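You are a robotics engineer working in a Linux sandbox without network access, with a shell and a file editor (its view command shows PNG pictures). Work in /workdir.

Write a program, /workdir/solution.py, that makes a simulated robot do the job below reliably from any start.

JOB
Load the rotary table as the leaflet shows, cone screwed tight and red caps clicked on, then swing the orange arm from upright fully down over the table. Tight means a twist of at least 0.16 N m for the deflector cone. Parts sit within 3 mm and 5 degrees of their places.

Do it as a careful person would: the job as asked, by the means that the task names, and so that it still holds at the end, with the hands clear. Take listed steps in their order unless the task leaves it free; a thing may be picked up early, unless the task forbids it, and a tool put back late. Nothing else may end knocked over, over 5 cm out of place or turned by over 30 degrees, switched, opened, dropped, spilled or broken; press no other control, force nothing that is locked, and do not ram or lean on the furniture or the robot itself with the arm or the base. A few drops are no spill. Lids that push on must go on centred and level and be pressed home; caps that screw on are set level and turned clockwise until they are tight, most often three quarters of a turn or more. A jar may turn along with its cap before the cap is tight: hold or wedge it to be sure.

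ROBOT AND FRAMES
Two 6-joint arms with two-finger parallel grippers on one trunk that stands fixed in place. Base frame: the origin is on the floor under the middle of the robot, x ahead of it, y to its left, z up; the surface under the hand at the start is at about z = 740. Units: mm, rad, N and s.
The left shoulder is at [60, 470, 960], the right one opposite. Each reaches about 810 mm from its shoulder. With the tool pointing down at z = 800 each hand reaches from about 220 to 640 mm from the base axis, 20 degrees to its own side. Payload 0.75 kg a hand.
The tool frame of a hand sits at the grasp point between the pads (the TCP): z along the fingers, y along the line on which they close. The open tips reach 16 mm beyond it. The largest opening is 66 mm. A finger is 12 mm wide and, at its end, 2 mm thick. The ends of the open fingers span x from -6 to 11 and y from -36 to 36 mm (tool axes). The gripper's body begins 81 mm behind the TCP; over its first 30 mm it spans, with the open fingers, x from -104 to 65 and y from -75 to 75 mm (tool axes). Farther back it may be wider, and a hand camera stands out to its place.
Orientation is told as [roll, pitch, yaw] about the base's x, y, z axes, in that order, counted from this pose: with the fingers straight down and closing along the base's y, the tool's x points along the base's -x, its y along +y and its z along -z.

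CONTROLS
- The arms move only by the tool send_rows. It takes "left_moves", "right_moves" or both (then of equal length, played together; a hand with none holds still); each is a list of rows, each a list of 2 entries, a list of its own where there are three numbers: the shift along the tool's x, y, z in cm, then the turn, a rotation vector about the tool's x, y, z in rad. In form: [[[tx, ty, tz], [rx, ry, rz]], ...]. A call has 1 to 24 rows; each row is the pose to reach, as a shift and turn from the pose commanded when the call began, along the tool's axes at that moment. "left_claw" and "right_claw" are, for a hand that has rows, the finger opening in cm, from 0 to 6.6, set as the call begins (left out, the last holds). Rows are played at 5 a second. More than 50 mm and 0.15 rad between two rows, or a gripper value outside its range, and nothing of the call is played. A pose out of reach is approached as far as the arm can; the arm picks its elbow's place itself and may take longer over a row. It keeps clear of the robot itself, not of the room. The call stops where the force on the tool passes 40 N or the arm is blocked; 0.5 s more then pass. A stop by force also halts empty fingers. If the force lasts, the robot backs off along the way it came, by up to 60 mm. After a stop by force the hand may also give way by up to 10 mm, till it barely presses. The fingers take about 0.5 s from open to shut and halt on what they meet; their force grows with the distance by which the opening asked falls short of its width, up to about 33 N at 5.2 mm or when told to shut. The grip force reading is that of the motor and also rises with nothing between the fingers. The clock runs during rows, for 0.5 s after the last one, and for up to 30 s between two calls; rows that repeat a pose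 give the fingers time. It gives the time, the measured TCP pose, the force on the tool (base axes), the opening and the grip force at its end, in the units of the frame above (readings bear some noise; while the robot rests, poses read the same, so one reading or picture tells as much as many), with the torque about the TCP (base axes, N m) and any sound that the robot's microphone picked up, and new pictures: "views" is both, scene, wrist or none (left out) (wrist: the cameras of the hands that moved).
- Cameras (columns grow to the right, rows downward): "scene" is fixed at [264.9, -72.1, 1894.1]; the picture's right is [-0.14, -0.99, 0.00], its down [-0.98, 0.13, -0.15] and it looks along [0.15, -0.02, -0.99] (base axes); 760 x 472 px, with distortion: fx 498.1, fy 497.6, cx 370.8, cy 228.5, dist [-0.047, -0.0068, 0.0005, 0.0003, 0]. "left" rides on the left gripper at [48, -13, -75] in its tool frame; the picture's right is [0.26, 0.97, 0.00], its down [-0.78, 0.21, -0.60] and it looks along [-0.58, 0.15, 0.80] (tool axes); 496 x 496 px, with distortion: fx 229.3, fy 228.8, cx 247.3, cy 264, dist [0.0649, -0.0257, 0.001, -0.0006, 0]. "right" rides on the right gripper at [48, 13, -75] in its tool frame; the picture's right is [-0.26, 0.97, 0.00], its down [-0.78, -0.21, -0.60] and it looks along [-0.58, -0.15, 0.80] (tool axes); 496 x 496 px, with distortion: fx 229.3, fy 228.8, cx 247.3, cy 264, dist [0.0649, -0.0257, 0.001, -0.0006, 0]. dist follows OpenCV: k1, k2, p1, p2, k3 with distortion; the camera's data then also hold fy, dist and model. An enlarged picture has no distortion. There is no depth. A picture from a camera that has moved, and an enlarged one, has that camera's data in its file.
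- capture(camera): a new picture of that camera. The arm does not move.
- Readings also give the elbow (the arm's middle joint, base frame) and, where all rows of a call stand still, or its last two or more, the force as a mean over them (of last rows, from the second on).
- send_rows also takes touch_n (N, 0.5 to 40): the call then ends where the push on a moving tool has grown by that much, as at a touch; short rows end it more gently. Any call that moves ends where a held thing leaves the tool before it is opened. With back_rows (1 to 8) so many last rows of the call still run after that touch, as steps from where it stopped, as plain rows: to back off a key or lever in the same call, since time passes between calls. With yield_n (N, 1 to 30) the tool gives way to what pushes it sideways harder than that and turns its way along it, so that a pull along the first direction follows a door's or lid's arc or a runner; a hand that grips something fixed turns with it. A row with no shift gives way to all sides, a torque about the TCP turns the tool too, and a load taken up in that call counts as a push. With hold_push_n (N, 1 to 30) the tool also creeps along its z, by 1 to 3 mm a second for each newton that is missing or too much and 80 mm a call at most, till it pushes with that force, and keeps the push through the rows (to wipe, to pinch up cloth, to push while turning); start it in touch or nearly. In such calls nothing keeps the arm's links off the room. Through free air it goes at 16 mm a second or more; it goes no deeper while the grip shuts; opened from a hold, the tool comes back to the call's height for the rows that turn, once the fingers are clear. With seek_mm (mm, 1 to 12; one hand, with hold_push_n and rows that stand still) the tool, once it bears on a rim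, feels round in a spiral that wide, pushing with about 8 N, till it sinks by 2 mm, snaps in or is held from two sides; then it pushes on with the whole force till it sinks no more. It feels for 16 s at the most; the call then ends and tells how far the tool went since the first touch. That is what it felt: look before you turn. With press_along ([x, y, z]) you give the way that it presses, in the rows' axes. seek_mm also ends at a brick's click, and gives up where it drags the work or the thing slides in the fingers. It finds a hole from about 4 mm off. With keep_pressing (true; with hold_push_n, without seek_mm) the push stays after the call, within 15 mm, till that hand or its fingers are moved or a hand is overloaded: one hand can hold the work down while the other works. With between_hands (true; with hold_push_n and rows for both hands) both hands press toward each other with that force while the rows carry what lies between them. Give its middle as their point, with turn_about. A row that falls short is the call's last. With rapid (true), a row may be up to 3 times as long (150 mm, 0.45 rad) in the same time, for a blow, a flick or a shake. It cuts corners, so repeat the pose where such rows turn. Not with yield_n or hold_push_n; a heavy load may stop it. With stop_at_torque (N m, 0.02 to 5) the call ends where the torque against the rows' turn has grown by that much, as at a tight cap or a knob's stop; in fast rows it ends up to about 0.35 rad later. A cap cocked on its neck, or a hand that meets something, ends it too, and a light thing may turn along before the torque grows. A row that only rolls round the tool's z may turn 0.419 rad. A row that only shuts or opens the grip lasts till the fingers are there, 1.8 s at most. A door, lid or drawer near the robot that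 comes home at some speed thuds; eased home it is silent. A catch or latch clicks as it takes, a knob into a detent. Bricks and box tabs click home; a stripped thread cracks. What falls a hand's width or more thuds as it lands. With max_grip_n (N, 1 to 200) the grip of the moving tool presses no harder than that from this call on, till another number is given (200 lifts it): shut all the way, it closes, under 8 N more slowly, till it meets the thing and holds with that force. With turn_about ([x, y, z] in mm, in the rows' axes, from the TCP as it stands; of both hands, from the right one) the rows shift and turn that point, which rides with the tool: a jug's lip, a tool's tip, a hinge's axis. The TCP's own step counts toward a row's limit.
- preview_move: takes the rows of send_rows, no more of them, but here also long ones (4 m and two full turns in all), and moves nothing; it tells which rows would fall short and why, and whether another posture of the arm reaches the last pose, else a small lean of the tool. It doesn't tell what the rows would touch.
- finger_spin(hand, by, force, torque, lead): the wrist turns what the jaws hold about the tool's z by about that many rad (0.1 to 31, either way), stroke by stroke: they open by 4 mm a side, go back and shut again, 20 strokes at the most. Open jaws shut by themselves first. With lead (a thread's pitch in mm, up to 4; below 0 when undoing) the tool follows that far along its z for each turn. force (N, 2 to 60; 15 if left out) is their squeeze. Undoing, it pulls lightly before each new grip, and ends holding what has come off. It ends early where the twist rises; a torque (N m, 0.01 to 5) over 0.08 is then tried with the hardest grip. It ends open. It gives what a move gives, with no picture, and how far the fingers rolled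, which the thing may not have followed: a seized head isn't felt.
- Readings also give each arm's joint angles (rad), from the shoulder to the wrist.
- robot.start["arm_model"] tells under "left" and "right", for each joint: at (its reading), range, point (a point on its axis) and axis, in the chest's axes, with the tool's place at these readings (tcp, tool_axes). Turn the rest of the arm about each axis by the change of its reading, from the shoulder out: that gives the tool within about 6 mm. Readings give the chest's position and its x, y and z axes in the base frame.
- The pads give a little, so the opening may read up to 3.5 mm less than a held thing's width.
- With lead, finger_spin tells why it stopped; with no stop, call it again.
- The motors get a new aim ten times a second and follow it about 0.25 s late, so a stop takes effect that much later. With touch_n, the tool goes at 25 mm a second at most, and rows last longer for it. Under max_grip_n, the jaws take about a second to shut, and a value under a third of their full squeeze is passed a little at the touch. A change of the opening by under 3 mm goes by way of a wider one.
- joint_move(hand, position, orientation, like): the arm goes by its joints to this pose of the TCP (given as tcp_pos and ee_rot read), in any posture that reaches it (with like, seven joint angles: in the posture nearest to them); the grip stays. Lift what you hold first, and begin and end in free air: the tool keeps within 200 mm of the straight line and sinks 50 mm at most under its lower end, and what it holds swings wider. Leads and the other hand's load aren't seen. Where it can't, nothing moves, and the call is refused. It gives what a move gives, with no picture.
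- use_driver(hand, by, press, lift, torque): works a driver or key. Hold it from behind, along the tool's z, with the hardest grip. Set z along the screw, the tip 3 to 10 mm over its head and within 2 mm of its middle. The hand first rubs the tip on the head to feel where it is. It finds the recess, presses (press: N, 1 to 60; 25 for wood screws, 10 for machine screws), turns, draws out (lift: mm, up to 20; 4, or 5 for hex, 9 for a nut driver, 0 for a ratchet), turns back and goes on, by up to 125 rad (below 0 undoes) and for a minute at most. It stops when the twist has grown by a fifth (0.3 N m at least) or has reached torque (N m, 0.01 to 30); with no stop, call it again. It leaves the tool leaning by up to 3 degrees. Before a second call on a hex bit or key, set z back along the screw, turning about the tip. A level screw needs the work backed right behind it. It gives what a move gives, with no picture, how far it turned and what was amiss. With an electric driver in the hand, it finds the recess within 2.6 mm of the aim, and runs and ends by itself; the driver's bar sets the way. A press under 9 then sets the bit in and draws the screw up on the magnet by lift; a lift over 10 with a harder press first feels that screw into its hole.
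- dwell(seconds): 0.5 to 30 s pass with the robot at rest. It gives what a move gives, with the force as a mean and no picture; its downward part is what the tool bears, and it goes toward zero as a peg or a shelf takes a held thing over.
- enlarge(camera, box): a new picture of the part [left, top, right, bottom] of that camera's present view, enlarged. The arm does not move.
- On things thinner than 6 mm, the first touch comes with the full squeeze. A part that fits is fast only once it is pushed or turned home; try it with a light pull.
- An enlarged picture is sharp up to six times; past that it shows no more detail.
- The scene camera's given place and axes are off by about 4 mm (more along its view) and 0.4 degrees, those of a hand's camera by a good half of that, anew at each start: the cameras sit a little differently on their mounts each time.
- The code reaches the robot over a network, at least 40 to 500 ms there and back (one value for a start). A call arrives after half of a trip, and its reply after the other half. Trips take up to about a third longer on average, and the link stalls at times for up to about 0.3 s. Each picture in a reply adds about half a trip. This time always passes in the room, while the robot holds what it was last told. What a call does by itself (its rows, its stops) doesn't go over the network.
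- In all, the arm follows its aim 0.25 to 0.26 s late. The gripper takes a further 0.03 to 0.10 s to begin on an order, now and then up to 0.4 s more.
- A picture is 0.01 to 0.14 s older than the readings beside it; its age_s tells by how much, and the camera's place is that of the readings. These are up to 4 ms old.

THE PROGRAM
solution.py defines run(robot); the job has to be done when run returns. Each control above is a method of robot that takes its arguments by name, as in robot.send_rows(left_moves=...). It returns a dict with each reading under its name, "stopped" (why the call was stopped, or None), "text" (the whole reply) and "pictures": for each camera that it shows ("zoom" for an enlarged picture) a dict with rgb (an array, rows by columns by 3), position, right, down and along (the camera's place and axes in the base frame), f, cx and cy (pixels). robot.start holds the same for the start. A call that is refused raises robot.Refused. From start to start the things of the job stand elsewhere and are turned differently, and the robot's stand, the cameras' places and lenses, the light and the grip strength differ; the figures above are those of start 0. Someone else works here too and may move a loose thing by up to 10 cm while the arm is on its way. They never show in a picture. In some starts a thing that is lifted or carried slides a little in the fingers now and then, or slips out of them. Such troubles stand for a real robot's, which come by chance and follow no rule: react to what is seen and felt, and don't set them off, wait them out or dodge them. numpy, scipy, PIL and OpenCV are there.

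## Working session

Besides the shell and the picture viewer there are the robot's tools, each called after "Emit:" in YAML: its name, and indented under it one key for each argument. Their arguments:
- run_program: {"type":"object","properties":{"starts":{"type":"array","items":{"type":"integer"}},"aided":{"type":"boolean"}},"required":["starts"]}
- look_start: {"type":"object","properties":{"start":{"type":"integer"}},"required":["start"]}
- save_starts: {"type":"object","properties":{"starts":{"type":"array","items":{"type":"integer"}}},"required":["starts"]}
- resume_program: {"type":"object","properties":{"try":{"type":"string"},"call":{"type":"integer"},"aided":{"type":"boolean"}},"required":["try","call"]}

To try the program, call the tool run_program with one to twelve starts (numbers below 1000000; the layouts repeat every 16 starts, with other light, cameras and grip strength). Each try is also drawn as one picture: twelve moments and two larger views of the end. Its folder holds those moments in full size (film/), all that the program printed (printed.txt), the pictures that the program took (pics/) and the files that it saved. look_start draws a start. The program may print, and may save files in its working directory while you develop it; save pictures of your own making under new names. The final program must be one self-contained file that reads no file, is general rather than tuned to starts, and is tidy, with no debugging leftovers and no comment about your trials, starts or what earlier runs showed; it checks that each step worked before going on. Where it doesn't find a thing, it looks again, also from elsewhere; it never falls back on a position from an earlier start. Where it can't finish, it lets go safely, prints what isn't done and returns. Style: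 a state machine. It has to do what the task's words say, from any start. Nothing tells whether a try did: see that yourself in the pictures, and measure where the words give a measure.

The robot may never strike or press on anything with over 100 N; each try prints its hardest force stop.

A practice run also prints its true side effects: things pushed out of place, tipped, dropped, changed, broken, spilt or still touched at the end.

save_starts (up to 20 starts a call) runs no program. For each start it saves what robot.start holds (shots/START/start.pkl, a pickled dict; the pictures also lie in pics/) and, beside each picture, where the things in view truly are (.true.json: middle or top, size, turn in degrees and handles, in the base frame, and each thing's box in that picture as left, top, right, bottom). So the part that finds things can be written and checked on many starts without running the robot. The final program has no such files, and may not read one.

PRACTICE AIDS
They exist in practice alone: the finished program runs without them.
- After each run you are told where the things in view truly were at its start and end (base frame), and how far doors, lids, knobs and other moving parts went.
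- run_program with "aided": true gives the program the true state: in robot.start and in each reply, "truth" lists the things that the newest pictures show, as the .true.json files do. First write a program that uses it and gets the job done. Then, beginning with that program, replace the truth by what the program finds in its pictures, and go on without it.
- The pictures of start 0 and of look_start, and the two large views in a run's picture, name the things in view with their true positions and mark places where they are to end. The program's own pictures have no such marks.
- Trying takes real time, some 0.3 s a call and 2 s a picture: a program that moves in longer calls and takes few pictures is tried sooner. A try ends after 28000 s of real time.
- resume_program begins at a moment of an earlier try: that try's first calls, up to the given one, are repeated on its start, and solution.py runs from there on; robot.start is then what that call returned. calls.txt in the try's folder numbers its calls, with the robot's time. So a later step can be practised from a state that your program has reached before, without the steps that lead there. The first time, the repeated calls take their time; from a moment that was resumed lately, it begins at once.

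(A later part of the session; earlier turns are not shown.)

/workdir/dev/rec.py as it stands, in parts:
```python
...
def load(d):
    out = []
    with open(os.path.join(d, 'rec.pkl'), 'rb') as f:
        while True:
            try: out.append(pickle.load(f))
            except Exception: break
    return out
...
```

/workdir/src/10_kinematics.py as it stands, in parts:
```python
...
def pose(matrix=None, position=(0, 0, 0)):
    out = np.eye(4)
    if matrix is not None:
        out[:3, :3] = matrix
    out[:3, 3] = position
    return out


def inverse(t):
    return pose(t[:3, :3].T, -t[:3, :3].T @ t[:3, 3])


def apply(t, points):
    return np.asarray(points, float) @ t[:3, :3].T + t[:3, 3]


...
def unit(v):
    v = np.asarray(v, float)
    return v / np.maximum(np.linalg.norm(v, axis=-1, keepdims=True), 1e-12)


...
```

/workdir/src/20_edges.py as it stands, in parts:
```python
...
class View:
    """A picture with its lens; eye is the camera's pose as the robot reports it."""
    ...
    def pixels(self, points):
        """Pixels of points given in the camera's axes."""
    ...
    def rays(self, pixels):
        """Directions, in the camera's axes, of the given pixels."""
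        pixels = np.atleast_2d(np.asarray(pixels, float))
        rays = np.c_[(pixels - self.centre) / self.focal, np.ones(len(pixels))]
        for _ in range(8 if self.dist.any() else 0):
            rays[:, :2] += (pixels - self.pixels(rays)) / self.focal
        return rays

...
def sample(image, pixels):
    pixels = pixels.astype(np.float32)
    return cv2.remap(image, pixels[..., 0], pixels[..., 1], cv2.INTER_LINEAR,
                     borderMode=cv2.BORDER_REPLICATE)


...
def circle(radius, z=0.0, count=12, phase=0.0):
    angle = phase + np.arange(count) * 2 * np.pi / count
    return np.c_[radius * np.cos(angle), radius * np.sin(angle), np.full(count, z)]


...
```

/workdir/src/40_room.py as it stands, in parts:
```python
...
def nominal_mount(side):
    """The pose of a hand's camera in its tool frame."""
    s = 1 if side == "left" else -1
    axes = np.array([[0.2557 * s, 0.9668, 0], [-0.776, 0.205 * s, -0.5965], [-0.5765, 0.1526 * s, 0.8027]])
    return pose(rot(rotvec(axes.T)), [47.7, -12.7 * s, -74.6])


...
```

```bash
cd /workdir && cat src/70_setup.py dev/lib.py dev/rec.py dev/geo.py solution.py
```

```text
# ---------------------------------------------------------------- getting to know the workplace


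class Bench:
    """The scene camera's view of the bench, set right by the rotary table."""

    def __init__(self, link):
        self.link = link
        self.lens = None
        self.eye = None
        self.table = None

    def look(self, points, zoom=6.0):
        """An enlarged picture round the given world points."""
        pixels = np.clip(self.lens.pixels(apply(inverse(self.eye), points)), 0, self.lens.size)
        low, high = pixels.min(0), pixels.max(0)
        half = max(((high - low) / self.lens.size).max(), 1 / zoom) * self.lens.size / 2
        middle = np.clip((low + high) / 2, half, self.lens.size - half)
        view = self.link.picture("scene", np.r_[middle - half, middle + half])
        view.eye = self.eye
        return view

    def find_table(self):
        self.lens = self.link.picture("scene")
        self.eye = self.lens.eye
        rough = seek_rings(self.lens, self.eye, [480, -150, DISC_Z], 400, np.radians(np.arange(-24, 25, 4)), [1.0])
        view = self.look(apply(rough, circle(125)))
        fit = fit_edges(view, lambda eye: RINGS, inverse(self.eye) @ rough, [20, 20, 12, 0.007, 0.007, 0.1],
                        (14, 9, 6, 4, 3, 2, 2))
        if fit.share < 0.35:
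            raise Trouble("the rotary table was not found")
        seen = self.eye @ fit.placed
        ray = seen[:3, 3] - self.eye[:3, 3]
        centre = seen[:3, 3] + ray * (DISC_Z - seen[2, 3]) / ray[2]
        self.table = pose(about_z(np.arctan2(seen[1, 0], seen[0, 0])), centre)
        self.eye = self.table @ inverse(fit.placed)


def sight_table(arm, table, hulls, rough=False, view=None):
    """Looks at the rings from the hand and improves the arm's calibration. True if that worked."""
    view = view or arm.look(apply(table, circle(150 if rough else 125)))
    placed = inverse(view.eye) @ table
    scale = max(view.focal[0] / np.linalg.norm(placed[:3, 3]), 0.8)
    if rough:
        heading = np.arctan2(table[1, 0], table[0, 0])
        placed = inverse(view.eye) @ seek_rings(view, view.eye, table[:3, 3], 70, heading + np.radians([-8, -4, 0, 4, 8]),
                                                np.arange(0.76, 1.3, 0.06))
        placed = fit_edges(view, lambda eye: RINGS, placed, [20, 20, 20, 0.1, 0.1, 0.1],
                           scale * np.array([10, 8, 6, 4])).placed
    hulls = view.fingers + [hull.moved(placed) for hull in hulls]
    fit = fit_edges(view, lambda eye: RINGS, placed, [10, 10, 10, 0.05, 0.05, 0.05],
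                    (4 * scale, 2.5 * scale, 3, 2, 2), hulls)
    good = fit.share > 0.45 and fit.count > 110
    note("sight", arm.side, view, fit, table, good)
    if good:
        arm.learn(view.q, table, fit)
    return good


def viewpoints(arm, table, obstacles, margin):
    """Postures from which the hand's camera sees the rings well."""
    found = []
    centre = table[:3, 3]
    outward = np.arctan2(*(centre - SHOULDER[arm.side])[1::-1])
    for turn, lean, roll, (distance, slant) in product(
            np.radians([0, -30, 30, -60, 60, -95, 95, -130, 130]), (0.0, 0.3, 0.6), (0.0, -0.35, 0.35),
            ((200, 0.15), (215, 0.45), (250, 0.75), (330, 0.95))):
        axes = hand_axes(outward + turn, lean) @ rot([roll, 0, 0])
        eye = centre - distance * (about_z(outward + turn) @ [np.sin(slant), 0, -np.cos(slant)])
        tool = pose(axes, eye - axes @ arm.mount()[:3, 3])
        q = arm.joints(tool)
        if q is None or q[4] < 0.3 or joint_room(q) < 0.2:
            continue
        points = apply(inverse(tool @ arm.mount()), apply(table, SOCKETS))
        fingers = [hull.moved(inverse(arm.mount())) for hull in finger_hulls(FULL_OPENING)]
        seen = arm.lens.inside(arm.lens.pixels(points), 20)
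        seen &= ~np.any([hull.hides(np.zeros(3), points, 2) for hull in fingers], axis=0)
        if seen.sum() >= 5 and obstacles.clearance(arm.side, tool, FULL_OPENING) >= margin:
            found.append(q)
    return found


def calibrate(arm, table, obstacles, count):
    """Shows the rings to the hand's camera from the postures that tell the most."""
    def slopes(q):
        placed = inverse(arm.tool(q) @ arm.mount()) @ table
        columns = []
        for step in np.diag(CALIBRATION_SIGMA) * 0.01:
            c = arm.calibration + step
            error = inverse(table) @ arm.tool(q, c) @ arm.mount(c) @ placed
            columns.append(np.r_[error[:3, 3] / 0.4, rotvec(error[:3, :3]) / 0.002] * 100)
        return np.array(columns).T

    choices = [(q, slopes(q)) for q in viewpoints(arm, table, obstacles, 39.0)]
    known = np.eye(len(CALIBRATION_SIGMA))
    for _ in range(count + 5):
        if len(arm.sightings) >= count or not choices:
            break
        rough = len(arm.sightings) < 3
        margin = 38.0 if len(arm.sightings) < 2 else 20.0

        def worth(choice):
            q, slope = choice
            gain = np.linalg.slogdet(known + slope.T @ slope)[1]
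            return gain - 0.5 * np.abs(q - arm.q).max() + (0 if arm.sightings else 0.2 * arm.tool(q)[2, 3])

        choices.sort(key=worth)
        path = None
        while choices and path is None:
            q, slope = choices.pop()
            path = plan_route(arm, obstacles, q, FULL_OPENING, margin=margin)
        if path is None or arm.follow(path, 240.0, FULL_OPENING, rest=2):
            continue
        if sight_table(arm, table, SOCKET_HULLS + [HUB_HULL], rough):
            known = known + slope.T @ slope
    if len(arm.sightings) < 4:
        raise Trouble(f"the {arm.side} hand could not take its bearings")
"""Dev: loads all source parts into one namespace."""
import glob, sys
sys.path.insert(0,'/workdir/dev')
for _f in sorted(glob.glob('/workdir/src/*.py')):
    exec(compile(open(_f).read(), _f, 'exec'))
import rec
np.set_printoptions(precision=2,suppress=True,linewidth=170)
def rpose(r,side): return pose(Rotation.from_euler('xyz',r[side+'_ee_rot']).as_matrix()@DOWN, r[side+'_tcp_pos'])
def rq(r,side): return np.delete(r[side+'_joint angles'],2)*JOINT_SIGN[side]
import pickle as _pk, time as _tm
LOG=[None,None]
def log(*a):
    if LOG[0] is None: LOG[0]=open('log.txt','a')
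    print('[%s]'%(LOG[1].n if LOG[1] is not None else '-'),*a,file=LOG[0],flush=True)
def note(kind,*a):
    if kind=='sight':
        side,view,fit,table,good=a; E=inverse(table)@view.eye@fit.placed
        log('sight',side,'share %.2f n %d'%(fit.share,fit.count),good,'err',E[:3,3],np.degrees(rotvec(E[:3,:3])))
    else: log(kind,*a)
def zoom_at(arm,P,r): return arm.look(np.array(P)+np.vstack([np.eye(3),-np.eye(3)])*r,6)
"""Dev only: wraps the robot, records every call and reply."""
import pickle, time, os
class Rec:
    def __init__(s, robot):
        s.r = robot; s.start = robot.start; s.Refused = robot.Refused; s.n = 0
        s.f = open('rec.pkl', 'wb'); s.t0 = time.time()
        s._dump('start', {}, robot.start)
    def _dump(s, name, kw, rep):
        d = {k: v for k, v in rep.items() if k != 'pictures'}
        d['pictures'] = {c: {k: v for k, v in p.items() if k != 'rgb'} for c, p in rep.get('pictures', {}).items()}
        files = sorted(os.listdir('pics')) if d['pictures'] else []
        for c in d['pictures']:
            m = [f for f in files if f.endswith('_%s.png' % c)]
            d['pictures'][c]['file'] = max(m, key=lambda f: int(f.split('_')[0])) if m else None
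        pickle.dump((s.n, name, kw, d, time.time() - s.t0), s.f); s.f.flush()
    def __getattr__(s, name):
        fn = getattr(s.r, name)
        def call(**kw):
            rep = fn(**kw); s.n += 1
            s._dump(name, kw, rep)
            return rep
        return call
def load(d):
    out = []
    with open(os.path.join(d, 'rec.pkl'), 'rb') as f:
        while True:
            try: out.append(pickle.load(f))
            except Exception: break
    return out
def pic(d, e, cam=None):
    import cv2
    ps = e[3]['pictures']; p = dict(ps[cam] if cam else list(ps.values())[0])
    p['rgb'] = cv2.imread(os.path.join(d, 'pics', p['file']))[:, :, ::-1].copy()
    return p
import numpy as np, cv2, json, sys
sys.path.insert(0,'/workdir/dev')
import rec
def loadpic(path):
    p=json.load(open(path.replace('.png','.json'))); p['rgb']=cv2.imread(path)[:,:,::-1].copy()
    for k in ('position','right','down','along'): p[k]=np.array(p[k],float)
    return p
def K(p): return np.array([[p['f'],0,p['cx']],[0,p.get('fy',p['f']),p['cy']],[0,0,1]])
def Rm(p): return np.array([p['right'],p['down'],p['along']])
def proj(p,X):
    X=np.atleast_2d(np.array(X,float)); c=(X-p['position'])@Rm(p).T
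    return cv2.projectPoints(c,np.zeros(3),np.zeros(3),K(p),np.array(p.get('dist',[0]*5),float))[0][:,0]
def ray(p,uv):
    uv=np.atleast_2d(np.array(uv,float))
    n=cv2.undistortPoints(uv[:,None],K(p),np.array(p.get('dist',[0]*5),float))[:,0]
    return np.c_[n,np.ones(len(n))]@Rm(p)
def onz(p,uv,z):
    d=ray(p,uv); return p['position']+d*((z-p['position'][2])/d[:,2])[:,None]
def height(p,uv,xy):
    d=ray(p,uv)[0]; t=np.dot(np.array(xy)-p['position'][:2],d[:2])/np.dot(d[:2],d[:2]); return p['position'][2]+t*d[2]
def crop(path,box,s,out='view/a.png',grid=10):
    im=cv2.imread(path)[box[1]:box[3],box[0]:box[2]]
    im=cv2.resize(im,None,fx=s,fy=s,interpolation=cv2.INTER_CUBIC)
    for x in range((box[0]//grid+1)*grid,box[2],grid):
        X=int((x-box[0]+.5)*s); cv2.line(im,(X,0),(X,6),(0,255,0),1); cv2.putText(im,str(x),(X-10,16),0,.35,(0,255,0),1)
    for y in range((box[1]//grid+1)*grid,box[3],grid):
        Y=int((y-box[1]+.5)*s); cv2.line(im,(0,Y),(6,Y),(0,255,0),1); cv2.putText(im,str(y),(8,Y+4),0,.35,(0,255,0),1)
    if out: cv2.imwrite(out,im)
    return im
import sys; sys.path.insert(0,'/workdir/dev')
from lib import *
import pickle,time
def run(robot):
    robot=rec.Rec(robot); LOG[1]=robot
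    link=Link(robot); arms={s:Arm(link,s) for s in ('left','right')}
    for a in arms.values(): a.jump(PARK[a.side])
    b=Bench(link); b.find_table(); log('table',b.table[:3,3],rotvec(b.table[:3,:3]))
    room=Room(); room.clouds['table']=apply(b.table,table_cloud()); room.clouds['lever']=apply(b.table,lever_cloud())
    room.clouds['all']=box_cloud((260,760),(-860,320),(800,800),30.); ob=room.without()
    a=arms['right']; calibrate(a,b.table,ob,7); log('cal',a.calibration[:6]*57.3,a.calibration[6:12],a.calibration[12:]*57.3,time.time()-robot.t0)
    ob=room.without('all')
    def go(T,w=66):
        p=plan_route(a,ob,a.joints(T),w); log('stop',a.follow(p,200,w,rest=1),'err',a.tool()[:3,3]-T[:3,3]); log('settle',a.settle(T,np.zeros(3)))
    views={}
    v=b.look([[700,-250,740],[780,-380,740],[680,-330,740]],4); 
    dark=cv2.blur(v.rgb.max(2),(25,25)); X,Y=np.meshgrid(np.arange(700,790.),np.arange(-400,-300.)); P=np.stack([X,Y,0*X+755],-1); s=sample(dark,v.pixels(apply(inverse(v.eye),P))); cone=P.reshape(-1,3)[s.argmin()]*[1,1,0]+[0,0,748]; log('cone',cone)
    for name,P,r,poses in (('small',[346,-510,748],26,[(0,0,60),(0,.6,50)]),('large',[342,-357,748],36,[(-.5,0,70),(-.5,.6,60)]),('cone',cone,26,[(.2,.62,50),(-.2,.7,45)]),('cap',[532,-19,750],18,[(.8,.55,75)]),('arbor',[328,-18,768],38,[(1.4,0,70),(1.3,.6,70)])):
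        for yaw,lean,back in poses:
            R=hand_axes(yaw,lean); T=pose(R,np.array(P)-R[:,2]*back+R[:,0]*10); 
            if a.joints(T) is None: log('unreachable',name); continue
            go(pose(R,T[:3,3]+[0,0,60]-R[:,2]*30)); go(T); views[name,len(views)]=zoom_at(a,P,r)
    go(pose(hand_axes(0),[400,-480,900]))
    for w in (66,40,12,0):
        a.set_jaws(w,4); views['fing',w]=a.look(); views['tip',w]=a.look(apply(a.tool(),[[0,w/2+8,20],[0,-w/2-8,-15],[15,0,0],[-15,0,0]]),6); views['fing',w].w=views['tip',w].w=a.width
    pickle.dump(({k:{n:x for n,x in v.__dict__.items() if n not in('fingers','layers')} for k,v in views.items()},a.calibration,b.table),open('views.pkl','wb'))
    log('time',time.time()-robot.t0)
```

Emit:
run_program:
  starts: [0]

```text
start 0: the program ran to its end; ended at 160 s after 110 calls; force stops 0; side effects: none; picture: runs/008_start0/film.png
truly, at the start (base frame, mm): arbor middle [354.0, 44.0, 768.0], turned -14.0 degrees; large gear middle [695.0, -500.0, 748.0], turned -118.0 degrees; arbor middle [328.0, -18.0, 768.0], turned 71.0 degrees; small gear middle [385.0, -637.0, 748.0], turned -23.0 degrees; arbor middle [339.0, -181.0, 768.0], turned 46.0 degrees; large gear middle [722.0, -254.0, 748.0], turned -57.0 degrees; arbor middle [576.0, 112.0, 772.0], turned 161.0 degrees; small gear middle [346.0, -510.0, 748.0], turned -12.0 degrees; arbor middle [466.0, -32.0, 768.0], turned -35.0 degrees; large gear middle [342.0, -357.0, 748.0], turned -127.0 degrees; arbor middle [361.0, 147.0, 750.0], turned 39.0 degrees; small gear middle [363.0, -235.0, 748.0], turned -128.0 degrees; mask cap middle [434.0, 243.0, 750.0], turned 149.0 degrees; mask cap middle [519.0, 161.0, 750.0], turned 11.0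 degrees; mask cap middle [532.0, -19.0, 750.0], turned -173.0 degrees; mask cap middle [658.0, -97.0, 750.0], turned 24.0 degrees
truly, at the end (base frame, mm): arbor middle [354.0, 44.0, 768.0], turned -14.0 degrees; large gear middle [695.0, -500.0, 748.0], turned -118.0 degrees; arbor middle [328.0, -18.0, 768.0], turned 71.0 degrees; small gear middle [385.0, -637.0, 748.0], turned -23.0 degrees; arbor middle [339.0, -181.0, 768.0], turned 46.0 degrees; large gear middle [722.0, -254.0, 748.0], turned -57.0 degrees; arbor middle [576.0, 112.0, 772.0], turned 161.0 degrees; small gear middle [346.0, -510.0, 748.0], turned -12.0 degrees; arbor middle [419.0, -33.0, 750.0], turned -101.0 degrees; large gear middle [342.0, -357.0, 748.0], turned -127.0 degrees; arbor middle [361.0, 147.0, 750.0], turned 39.0 degrees; small gear middle [363.0, -235.0, 748.0], turned -128.0 degrees; mask cap middle [434.0, 243.0, 750.0], turned 149.0 degrees; mask cap middle [519.0, 161.0, 750.0], turned 11.0 degrees; mask cap middle [532.0, -19.0, 750.0], turned -173.0 degrees; mask cap middle [658.0, -97.0, 750.0], turned 24.0 degrees
```

```bash
cd /workdir && cat runs/008_start0/log.txt; cat runs/008_start0/printed.txt | tail -5; ls runs/008_start0/pics | head -50
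```

```text
[4] table [ 505.72 -167.63  790.  ] [0. 0. 0.]
[6] sight right share 0.87 n 355 True err [ -0.28  -7.46 -16.44] [-2.18 -3.85  2.61]
[8] sight right share 0.93 n 377 True err [-6.32  2.3  -0.72] [0.27 0.39 0.1 ]
[10] sight right share 0.96 n 436 True err [ 0.34 -1.63  0.24] [-0.12 -0.11 -0.09]
[12] sight right share 0.91 n 397 True err [-0.59 -0.2  -0.28] [-0.02  0.17 -0.02]
[14] sight right share 0.97 n 441 True err [-0.03  0.09  0.25] [ 0.02 -0.03  0.03]
[16] sight right share 0.97 n 384 True err [ 0.02 -0.31 -0.14] [-0.03  0.05  0.04]
[18] sight right share 0.97 n 384 True err [-0.23 -0.04 -0.51] [-0.08  0.    0.07]
[18] cal [-0.73 -0.21  0.04  3.12  2.56  3.37] [10.71 -2.59  1.01 -0.32  0.38  2.86] [ 0.02 -0.15  0.01] 43.77804374694824
[19] cone [ 746. -327.  748.]
[20] stop None err [-0.88  0.11  0.32]
[21] settle [ 0.51  0.26 -0.31]
[22] stop None err [-0.93 -0.33 -0.34]
[23] settle [-0.62 -0.32 -0.35]
[25] stop None err [ 0.41 -0.32 -1.03]
[25] settle [ 0.41 -0.32 -1.03]
[26] stop None err [-1.47  0.32 -0.4 ]
[31] settle [1.24 0.85 0.02]
[33] stop None err [-0.68  0.97  0.06]
[34] settle [0.47 0.21 0.3 ]
[35] stop None err [ 0.23 -1.42  0.35]
[37] settle [0.52 0.14 0.86]
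[39] stop None err [-0.6  -1.41  0.39]
[40] settle [0.36 0.55 0.11]
[41] stop None err [-1.21 -0.14 -0.24]
[46] settle [-0.13  0.44 -0.42]
[48] stop None err [1.52 0.28 1.03]
[52] settle [-0.03 -0.34  0.64]
[53] stop None err [ 0.93 -1.08  1.07]
[58] settle [ 0.53 -0.44 -0.3 ]
[60] stop None err [-0.65 -1.11 -1.65]
[64] settle [-0.59 -0.37 -0.65]
[65] stop None err [ 0.44 -0.18  1.18]
[65] settle [ 0.44 -0.18  1.18]
[67] stop None err [2.4  0.   0.08]
[68] settle [-0.3   0.27 -0.69]
[69] stop None err [1.85 1.58 3.07]
[74] settle [0.73 0.24 2.58]
[76] stop None err [-0.36  0.02 -0.71]
[76] settle [-0.36  0.02 -0.71]
[77] stop None err [-1.13 -0.52  0.71]
[82] settle [ 0.94 -0.41  1.41]
[84] stop None err [ 2.11 -0.17  0.6 ]
[89] settle [0.48 0.04 0.74]
[90] stop None err [-1.16 -0.12  0.95]
[95] settle [-1.2  -0.08 -0.51]
[97] stop None err [-1.14  0.53  0.49]
[98] settle [ 0.05  0.13 -0.3 ]
[110] time 184.0658552646637
000_left.json
000_left.png
000_right.json
000_right.png
000_scene.json
000_scene.png
003_scene.json
003_scene.png
004_zoom.json
004_zoom.png
007_zoom.json
007_zoom.png
010_zoom.json
010_zoom.png
012_zoom.json
012_zoom.png
015_zoom.json
015_zoom.png
017_zoom.json
017_zoom.png
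020_zoom.json
020_zoom.png
022_zoom.json
022_zoom.png
023_zoom.json
023_zoom.png
029_zoom.json
029_zoom.png
039_zoom.json
039_zoom.png
047_zoom.json
047_zoom.png
058_zoom.json
058_zoom.png
073_zoom.json
073_zoom.png
081_zoom.json
081_zoom.png
092_zoom.json
092_zoom.png
101_zoom.json
101_zoom.png
116_zoom.json
116_zoom.png
121_right.json
121_right.png
122_zoom.json
122_zoom.png
124_right.json
124_right.png
```

View /workdir/runs/008_start0/film.png

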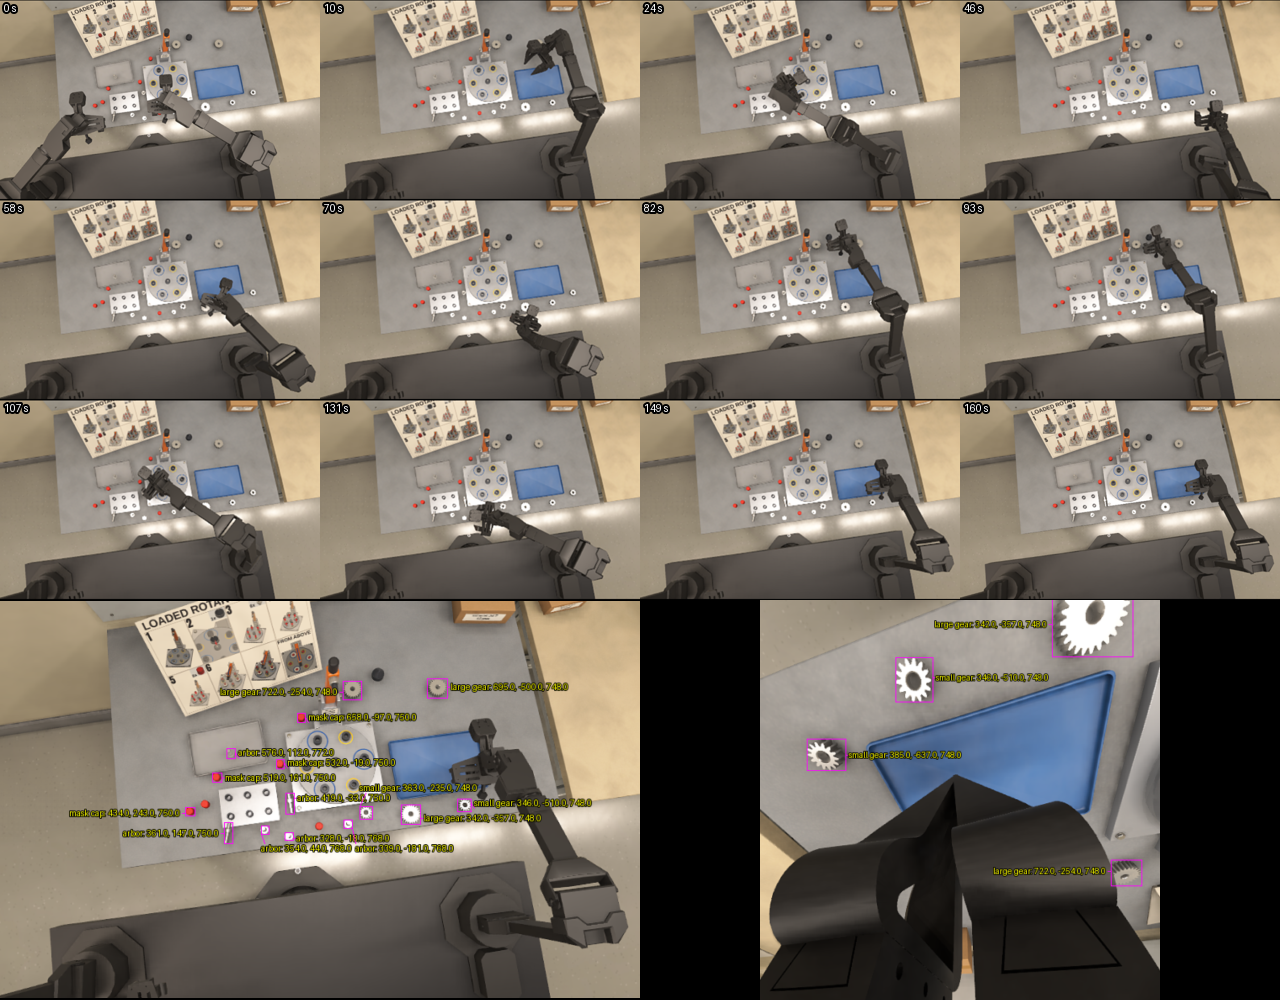

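```bash
cd /workdir && cat > dev/t1.py <<'E'
import sys; sys.path.insert(0,'/workdir/dev')
from lib import *
import pickle
V,cal,table=pickle.load(open('runs/008_start0/views.pkl','rb'))
ims=[]
for k,v in V.items():
    print(k,v['focal'],v['eye'][:3,3],v.get('w'))
    ims.append(v['rgb'].astype(np.uint8)[:,:,::-1])
def sheet(ims,n,out):
    while len(ims)%n: ims.append(np.zeros_like(ims[0]))
    cv2.imwrite(out,np.vstack([np.hstack(ims[i:i+n]) for i in range(0,len(ims),n)]))
sheet(ims[:9],3,'view/a.png'); sheet(ims[9:],4,'view/b.png')
E
python3 dev/t1.py
```

```text
('small', 0) [1380.8 1380.8] [ 288.56 -497.05  879.61] None
('small', 1) [1294.9 1294.9] [ 231.15 -496.16  815.67] None
('large', 2) [1281.3 1281.3] [ 298.33 -317.71  890.48] None
('large', 3) [1122.6 1122.6] [ 240.96 -287.05  823.56] None
('cone', 4) [1266.6 1266.6] [ 628.64 -337.96  813.01] None
('cone', 5) [1325.8 1325.8] [ 632.24 -290.56  801.06] None
('cap', 6) [1373.7 1373.7] [435.53 -99.13 847.35] None
('arbor', 7) [1066.9 1066.9] [306.17 -72.52 910.99] None
('arbor', 8) [1086.8 1086.8] [ 280.19 -137.06  852.26] None
('fing', 66) [229.3 228.8] [ 352.19 -466.7   970.78] 66.4
('tip', 66) [548.4 548.4] [ 352.19 -466.7   970.73] 66.4
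('fing', 40) [229.3 228.8] [ 352.11 -466.64  970.49] 40.1
('tip', 40) [798.8 798.8] [ 352.11 -466.64  970.49] 40.1
('fing', 12) [229.3 228.8] [ 352.   -466.58  970.26] 11.8
('tip', 12) [1370.8 1370.8] [ 352.   -466.53  970.31] 11.8
('fing', 0) [229.3 228.8] [ 351.85 -466.53  970.07] 0.0
('tip', 0) [1370.8 1370.8] [ 351.85 -466.53  970.07] 0.0
```

View /workdir/view/a.png

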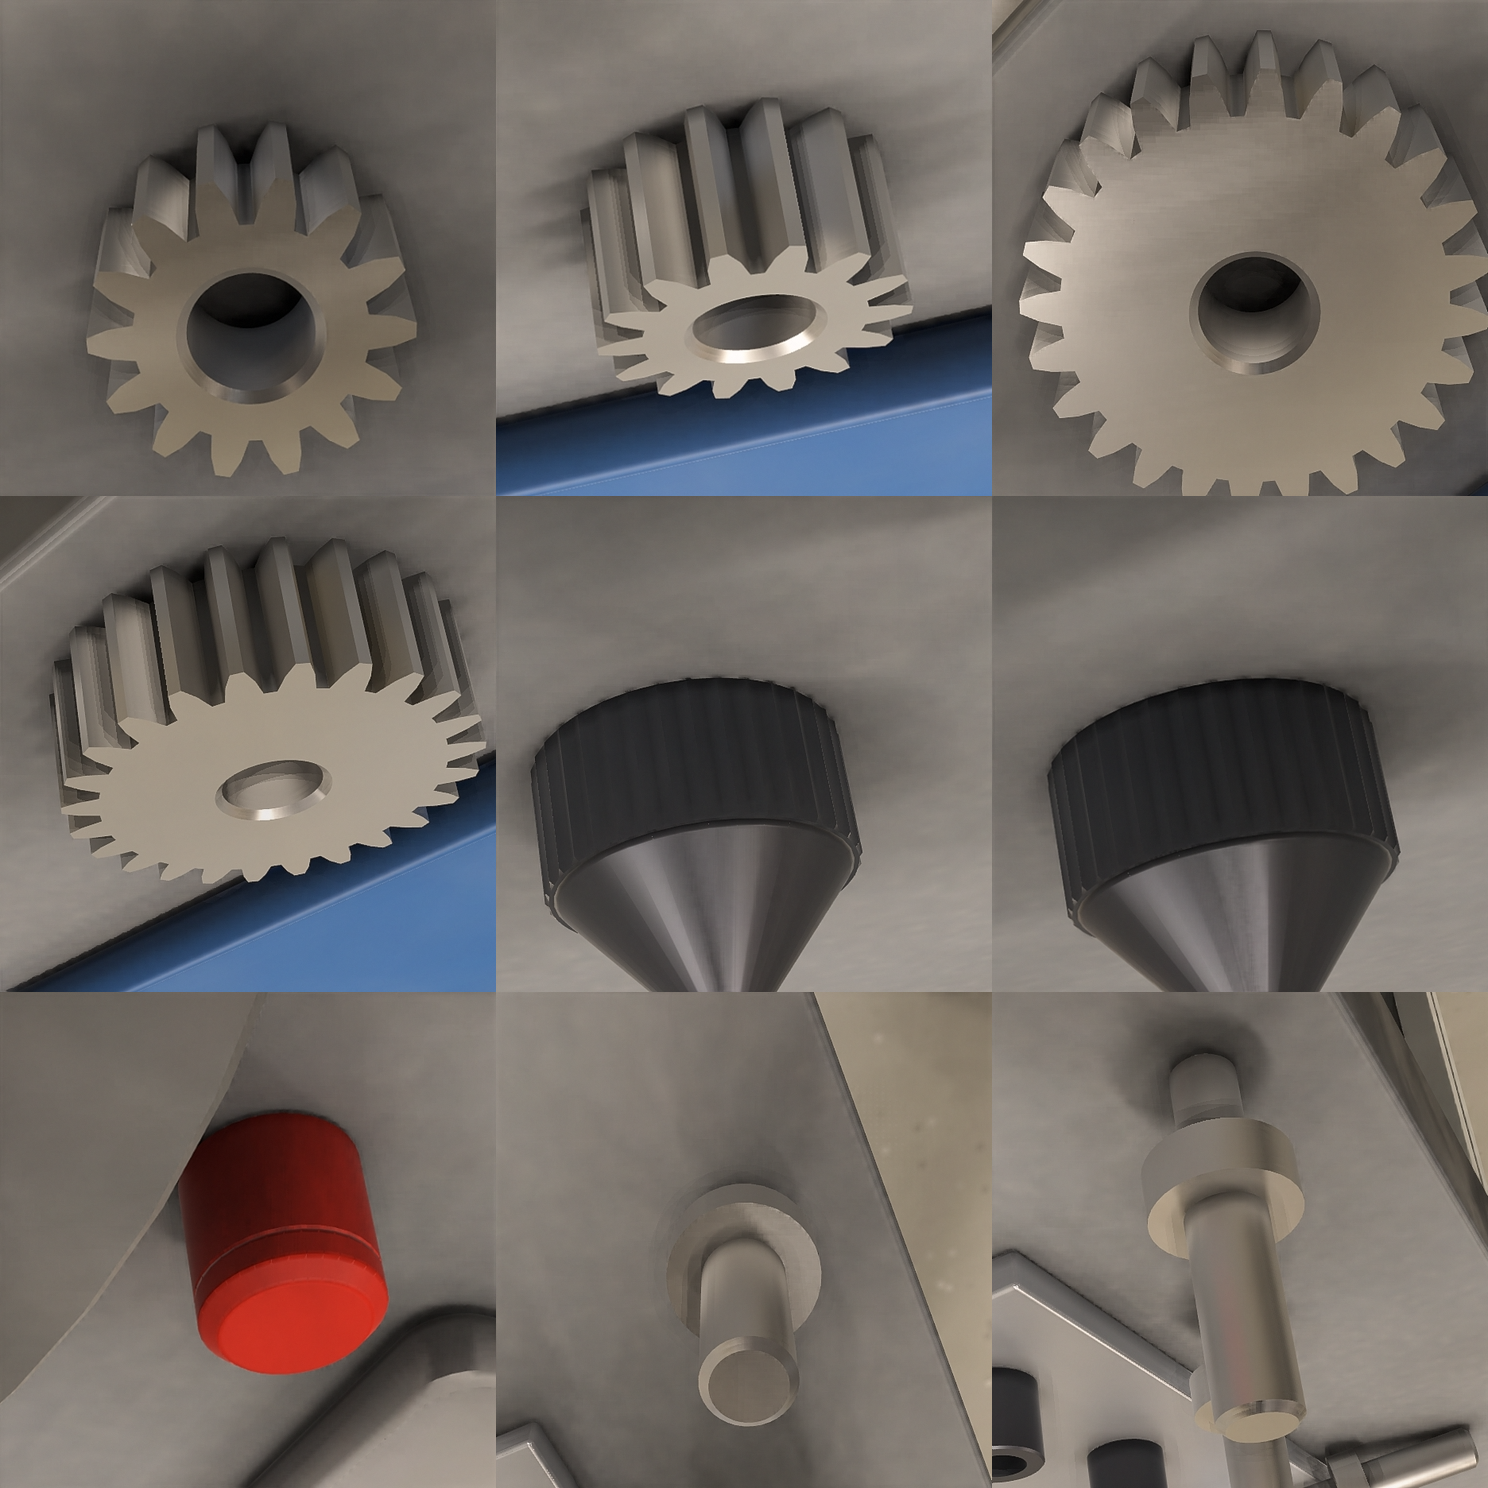

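View /workdir/view/b.png

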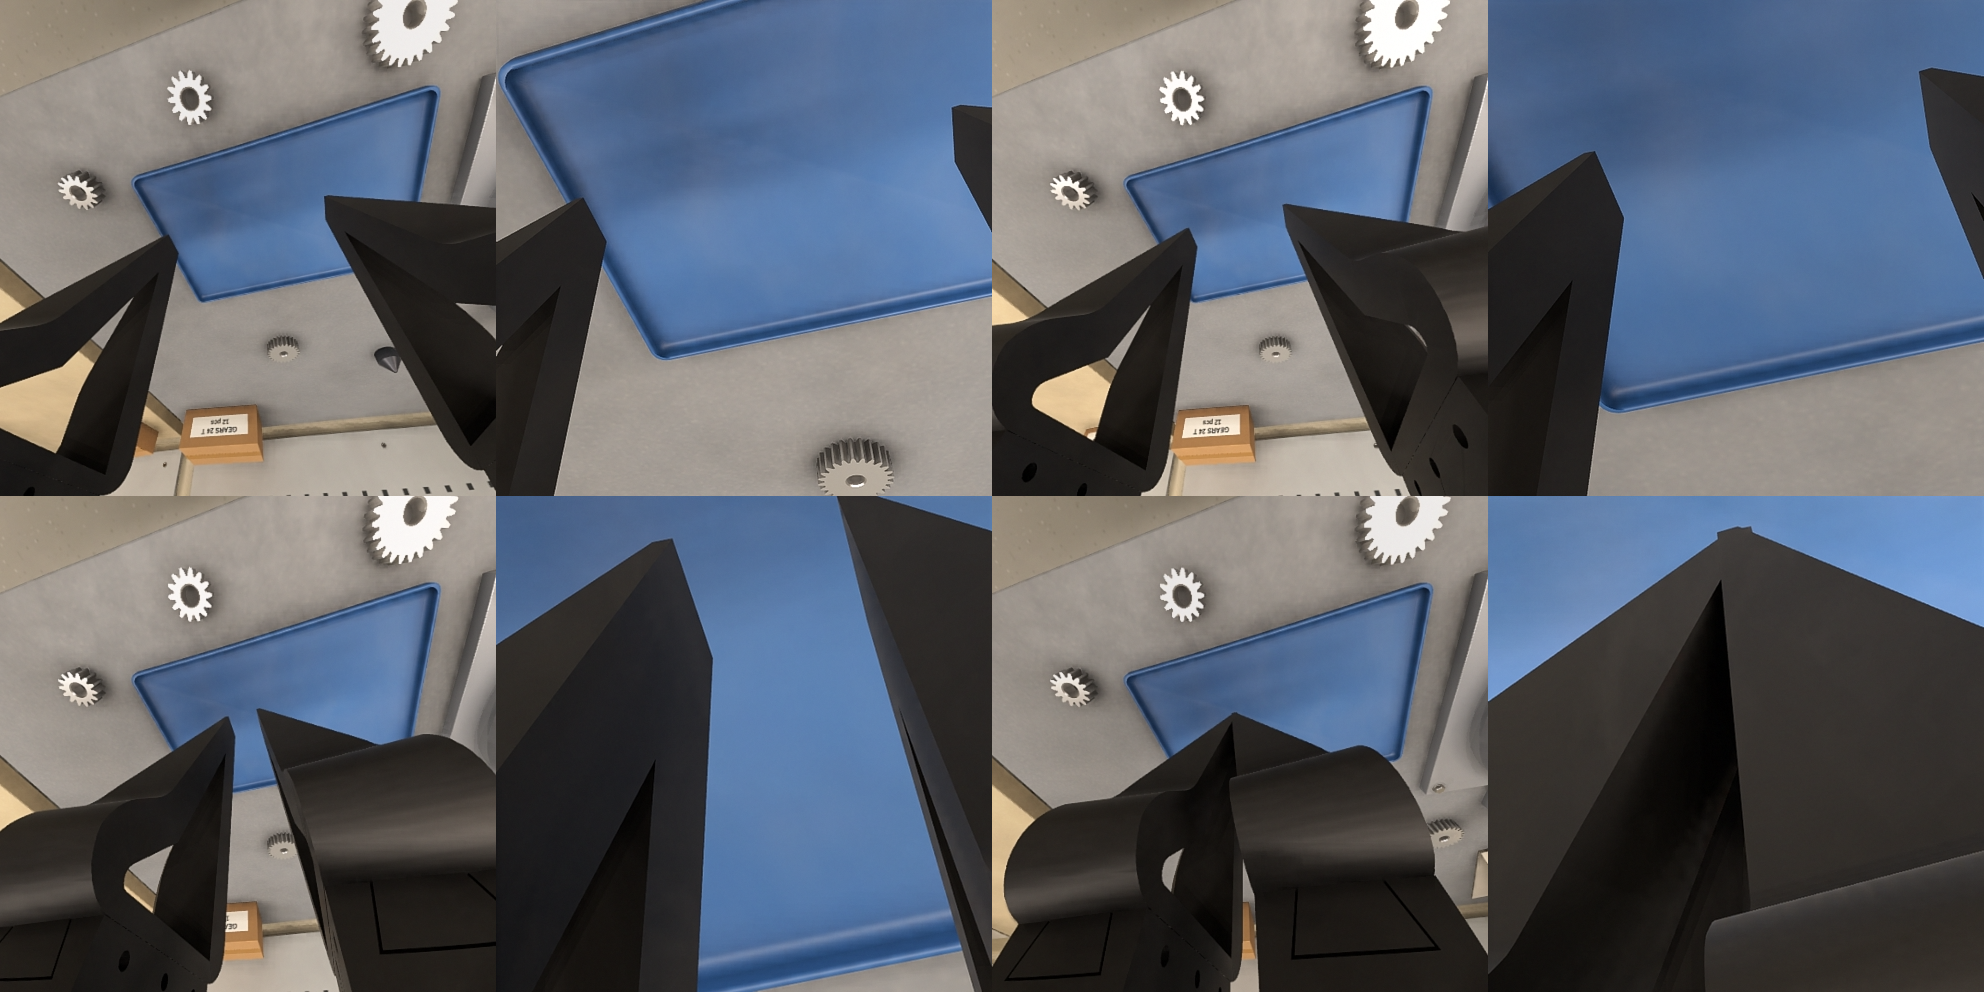

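```bash
cd /workdir
cat > dev/t2.py <<'E'
import sys; sys.path.insert(0,'/workdir/dev')
from lib import *
import pickle
V,cal,table=pickle.load(open('runs/008_start0/views.pkl','rb'))
def mk(d):
    v=View.__new__(View); v.__dict__.update(d); v.layers={}; return v
V={k:mk(d) for k,d in V.items()}
def tri(obs):
    A=np.zeros((3,3)); b=np.zeros(3)
    for v,px in obs:
        d=unit(v.eye[:3,:3]@v.rays(px)[0]); P=np.eye(3)-np.outer(d,d); A+=P; b+=P@v.eye[:3,3]
    return np.linalg.solve(A,b)
def onz(v,px,z):
    d=v.rays(px)@v.eye[:3,:3].T; return v.eye[:3,3]+d*((z-v.eye[2,3])/d[:,2])[:,None]
if __name__=='__main__':
    s0,s1,l0,l1,c0,c1,cap,a0,a1=[V[k] for k in list(V)[:9]]
    print('small top',tri([(s0,(252,335)),(s1,(258,329))]))
    print('large top',tri([(l0,(263,313)),(l1,(274,294))]))
    print('arbor top',tri([(a0,(253,394)),(a1,(268,432))]))
    # ortho of gear tops
    ims=[]
    for v,c in ((s0,tri([(s0,(252,335)),(s1,(258,329))])),(l0,tri([(l0,(263,313)),(l1,(274,294))]))):
        t=np.arange(-28,28,0.08); X,Y=np.meshgrid(t,t); P=np.stack([X+c[0],Y+c[1],0*X+c[2]],-1)
        im=sample(v.rgb,v.pixels(apply(inverse(v.eye),P))).astype(np.uint8)[:,:,::-1].copy()
        for r in (6,7,11.5,16,21.5,26): cv2.circle(im,(350,350),int(r/0.08),(0,255,0),1)
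        ims.append(im)
    cv2.imwrite('view/a.png',np.hstack(ims))
    # fingers: tool-frame triangulation using opening as baseline
    side='right'; M=pose(rot(cal[12:]),cal[9:12])@nominal_mount(side)
    def ftri(obs,s):
        A=np.zeros((3,3)); b=np.zeros(3); L=[]
        for k,px in obs:
            v=V[k]; d=unit(M[:3,:3]@v.rays(px)[0]); o=M[:3,3]-[0,s*v.w/2,0]; P=np.eye(3)-np.outer(d,d); A+=P; b+=P@o; L.append((P,o))
        x=np.linalg.solve(A,b); return x,[round(float(np.linalg.norm(P@(x-o))),2) for P,o in L]
    print('tip -y far inner',ftri([(('tip',66),(88,198)),(('tip',40),(106,152)),(('tip',12),(176,43))],-1))
    print('tip -y near inner',ftri([(('tip',66),(110,241)),(('tip',40),(135,217)),(('tip',12),(216,162))],-1))
    print('tip +y far inner',ftri([(('tip',66),(456,107)),(('tip',40),(431,71)),(('tip',0),(230,40))],1))
    print('tip +y near inner',ftri([(('tip',66),(459,161)),(('tip',40),(442,147))],1))
    print('hole tip -y',ftri([(('tip',66),(64,286)),(('tip',40),(83,281)),(('tip',12),(159,265))],-1))
    print('base inner -y',ftri([(('fing',66),(106,474)),(('fing',40),(155,470)),(('fing',12),(212,464)),(('fing',0),(238,461))],-1))
    print('edge -y',ftri([(('fing',66),(126,476)),(('fing',40),(169,470)),(('fing',12),(222,466))],-1))
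E
python3 dev/t2.py
```

```text
small top [ 348.3  -509.9   757.55]
large top [ 344.72 -355.32  756.97]
arbor top [327.37 -15.97 798.09]
tip -y far inner (array([ 7.75,  0.22, 17.28]), [0.07, 0.12, 0.06])
tip -y near inner (array([-1.94,  0.31, 16.83]), [0.07, 0.06, 0.11])
tip +y far inner (array([ 9.62, -0.05, 13.21]), [0.2, 0.32, 0.17])
tip +y near inner (array([-1.76,  0.4 , 16.43]), [0.01, 0.01])
hole tip -y (array([ 1.82, -1.52, -1.14]), [0.09, 0.08, 0.07])
base inner -y (array([-16.59,  -6.09, -55.67]), [0.06, 0.12, 0.11, 0.15])
edge -y (array([-25.7 ,  -7.17, -54.  ]), [0.29, 0.39, 0.14])
```

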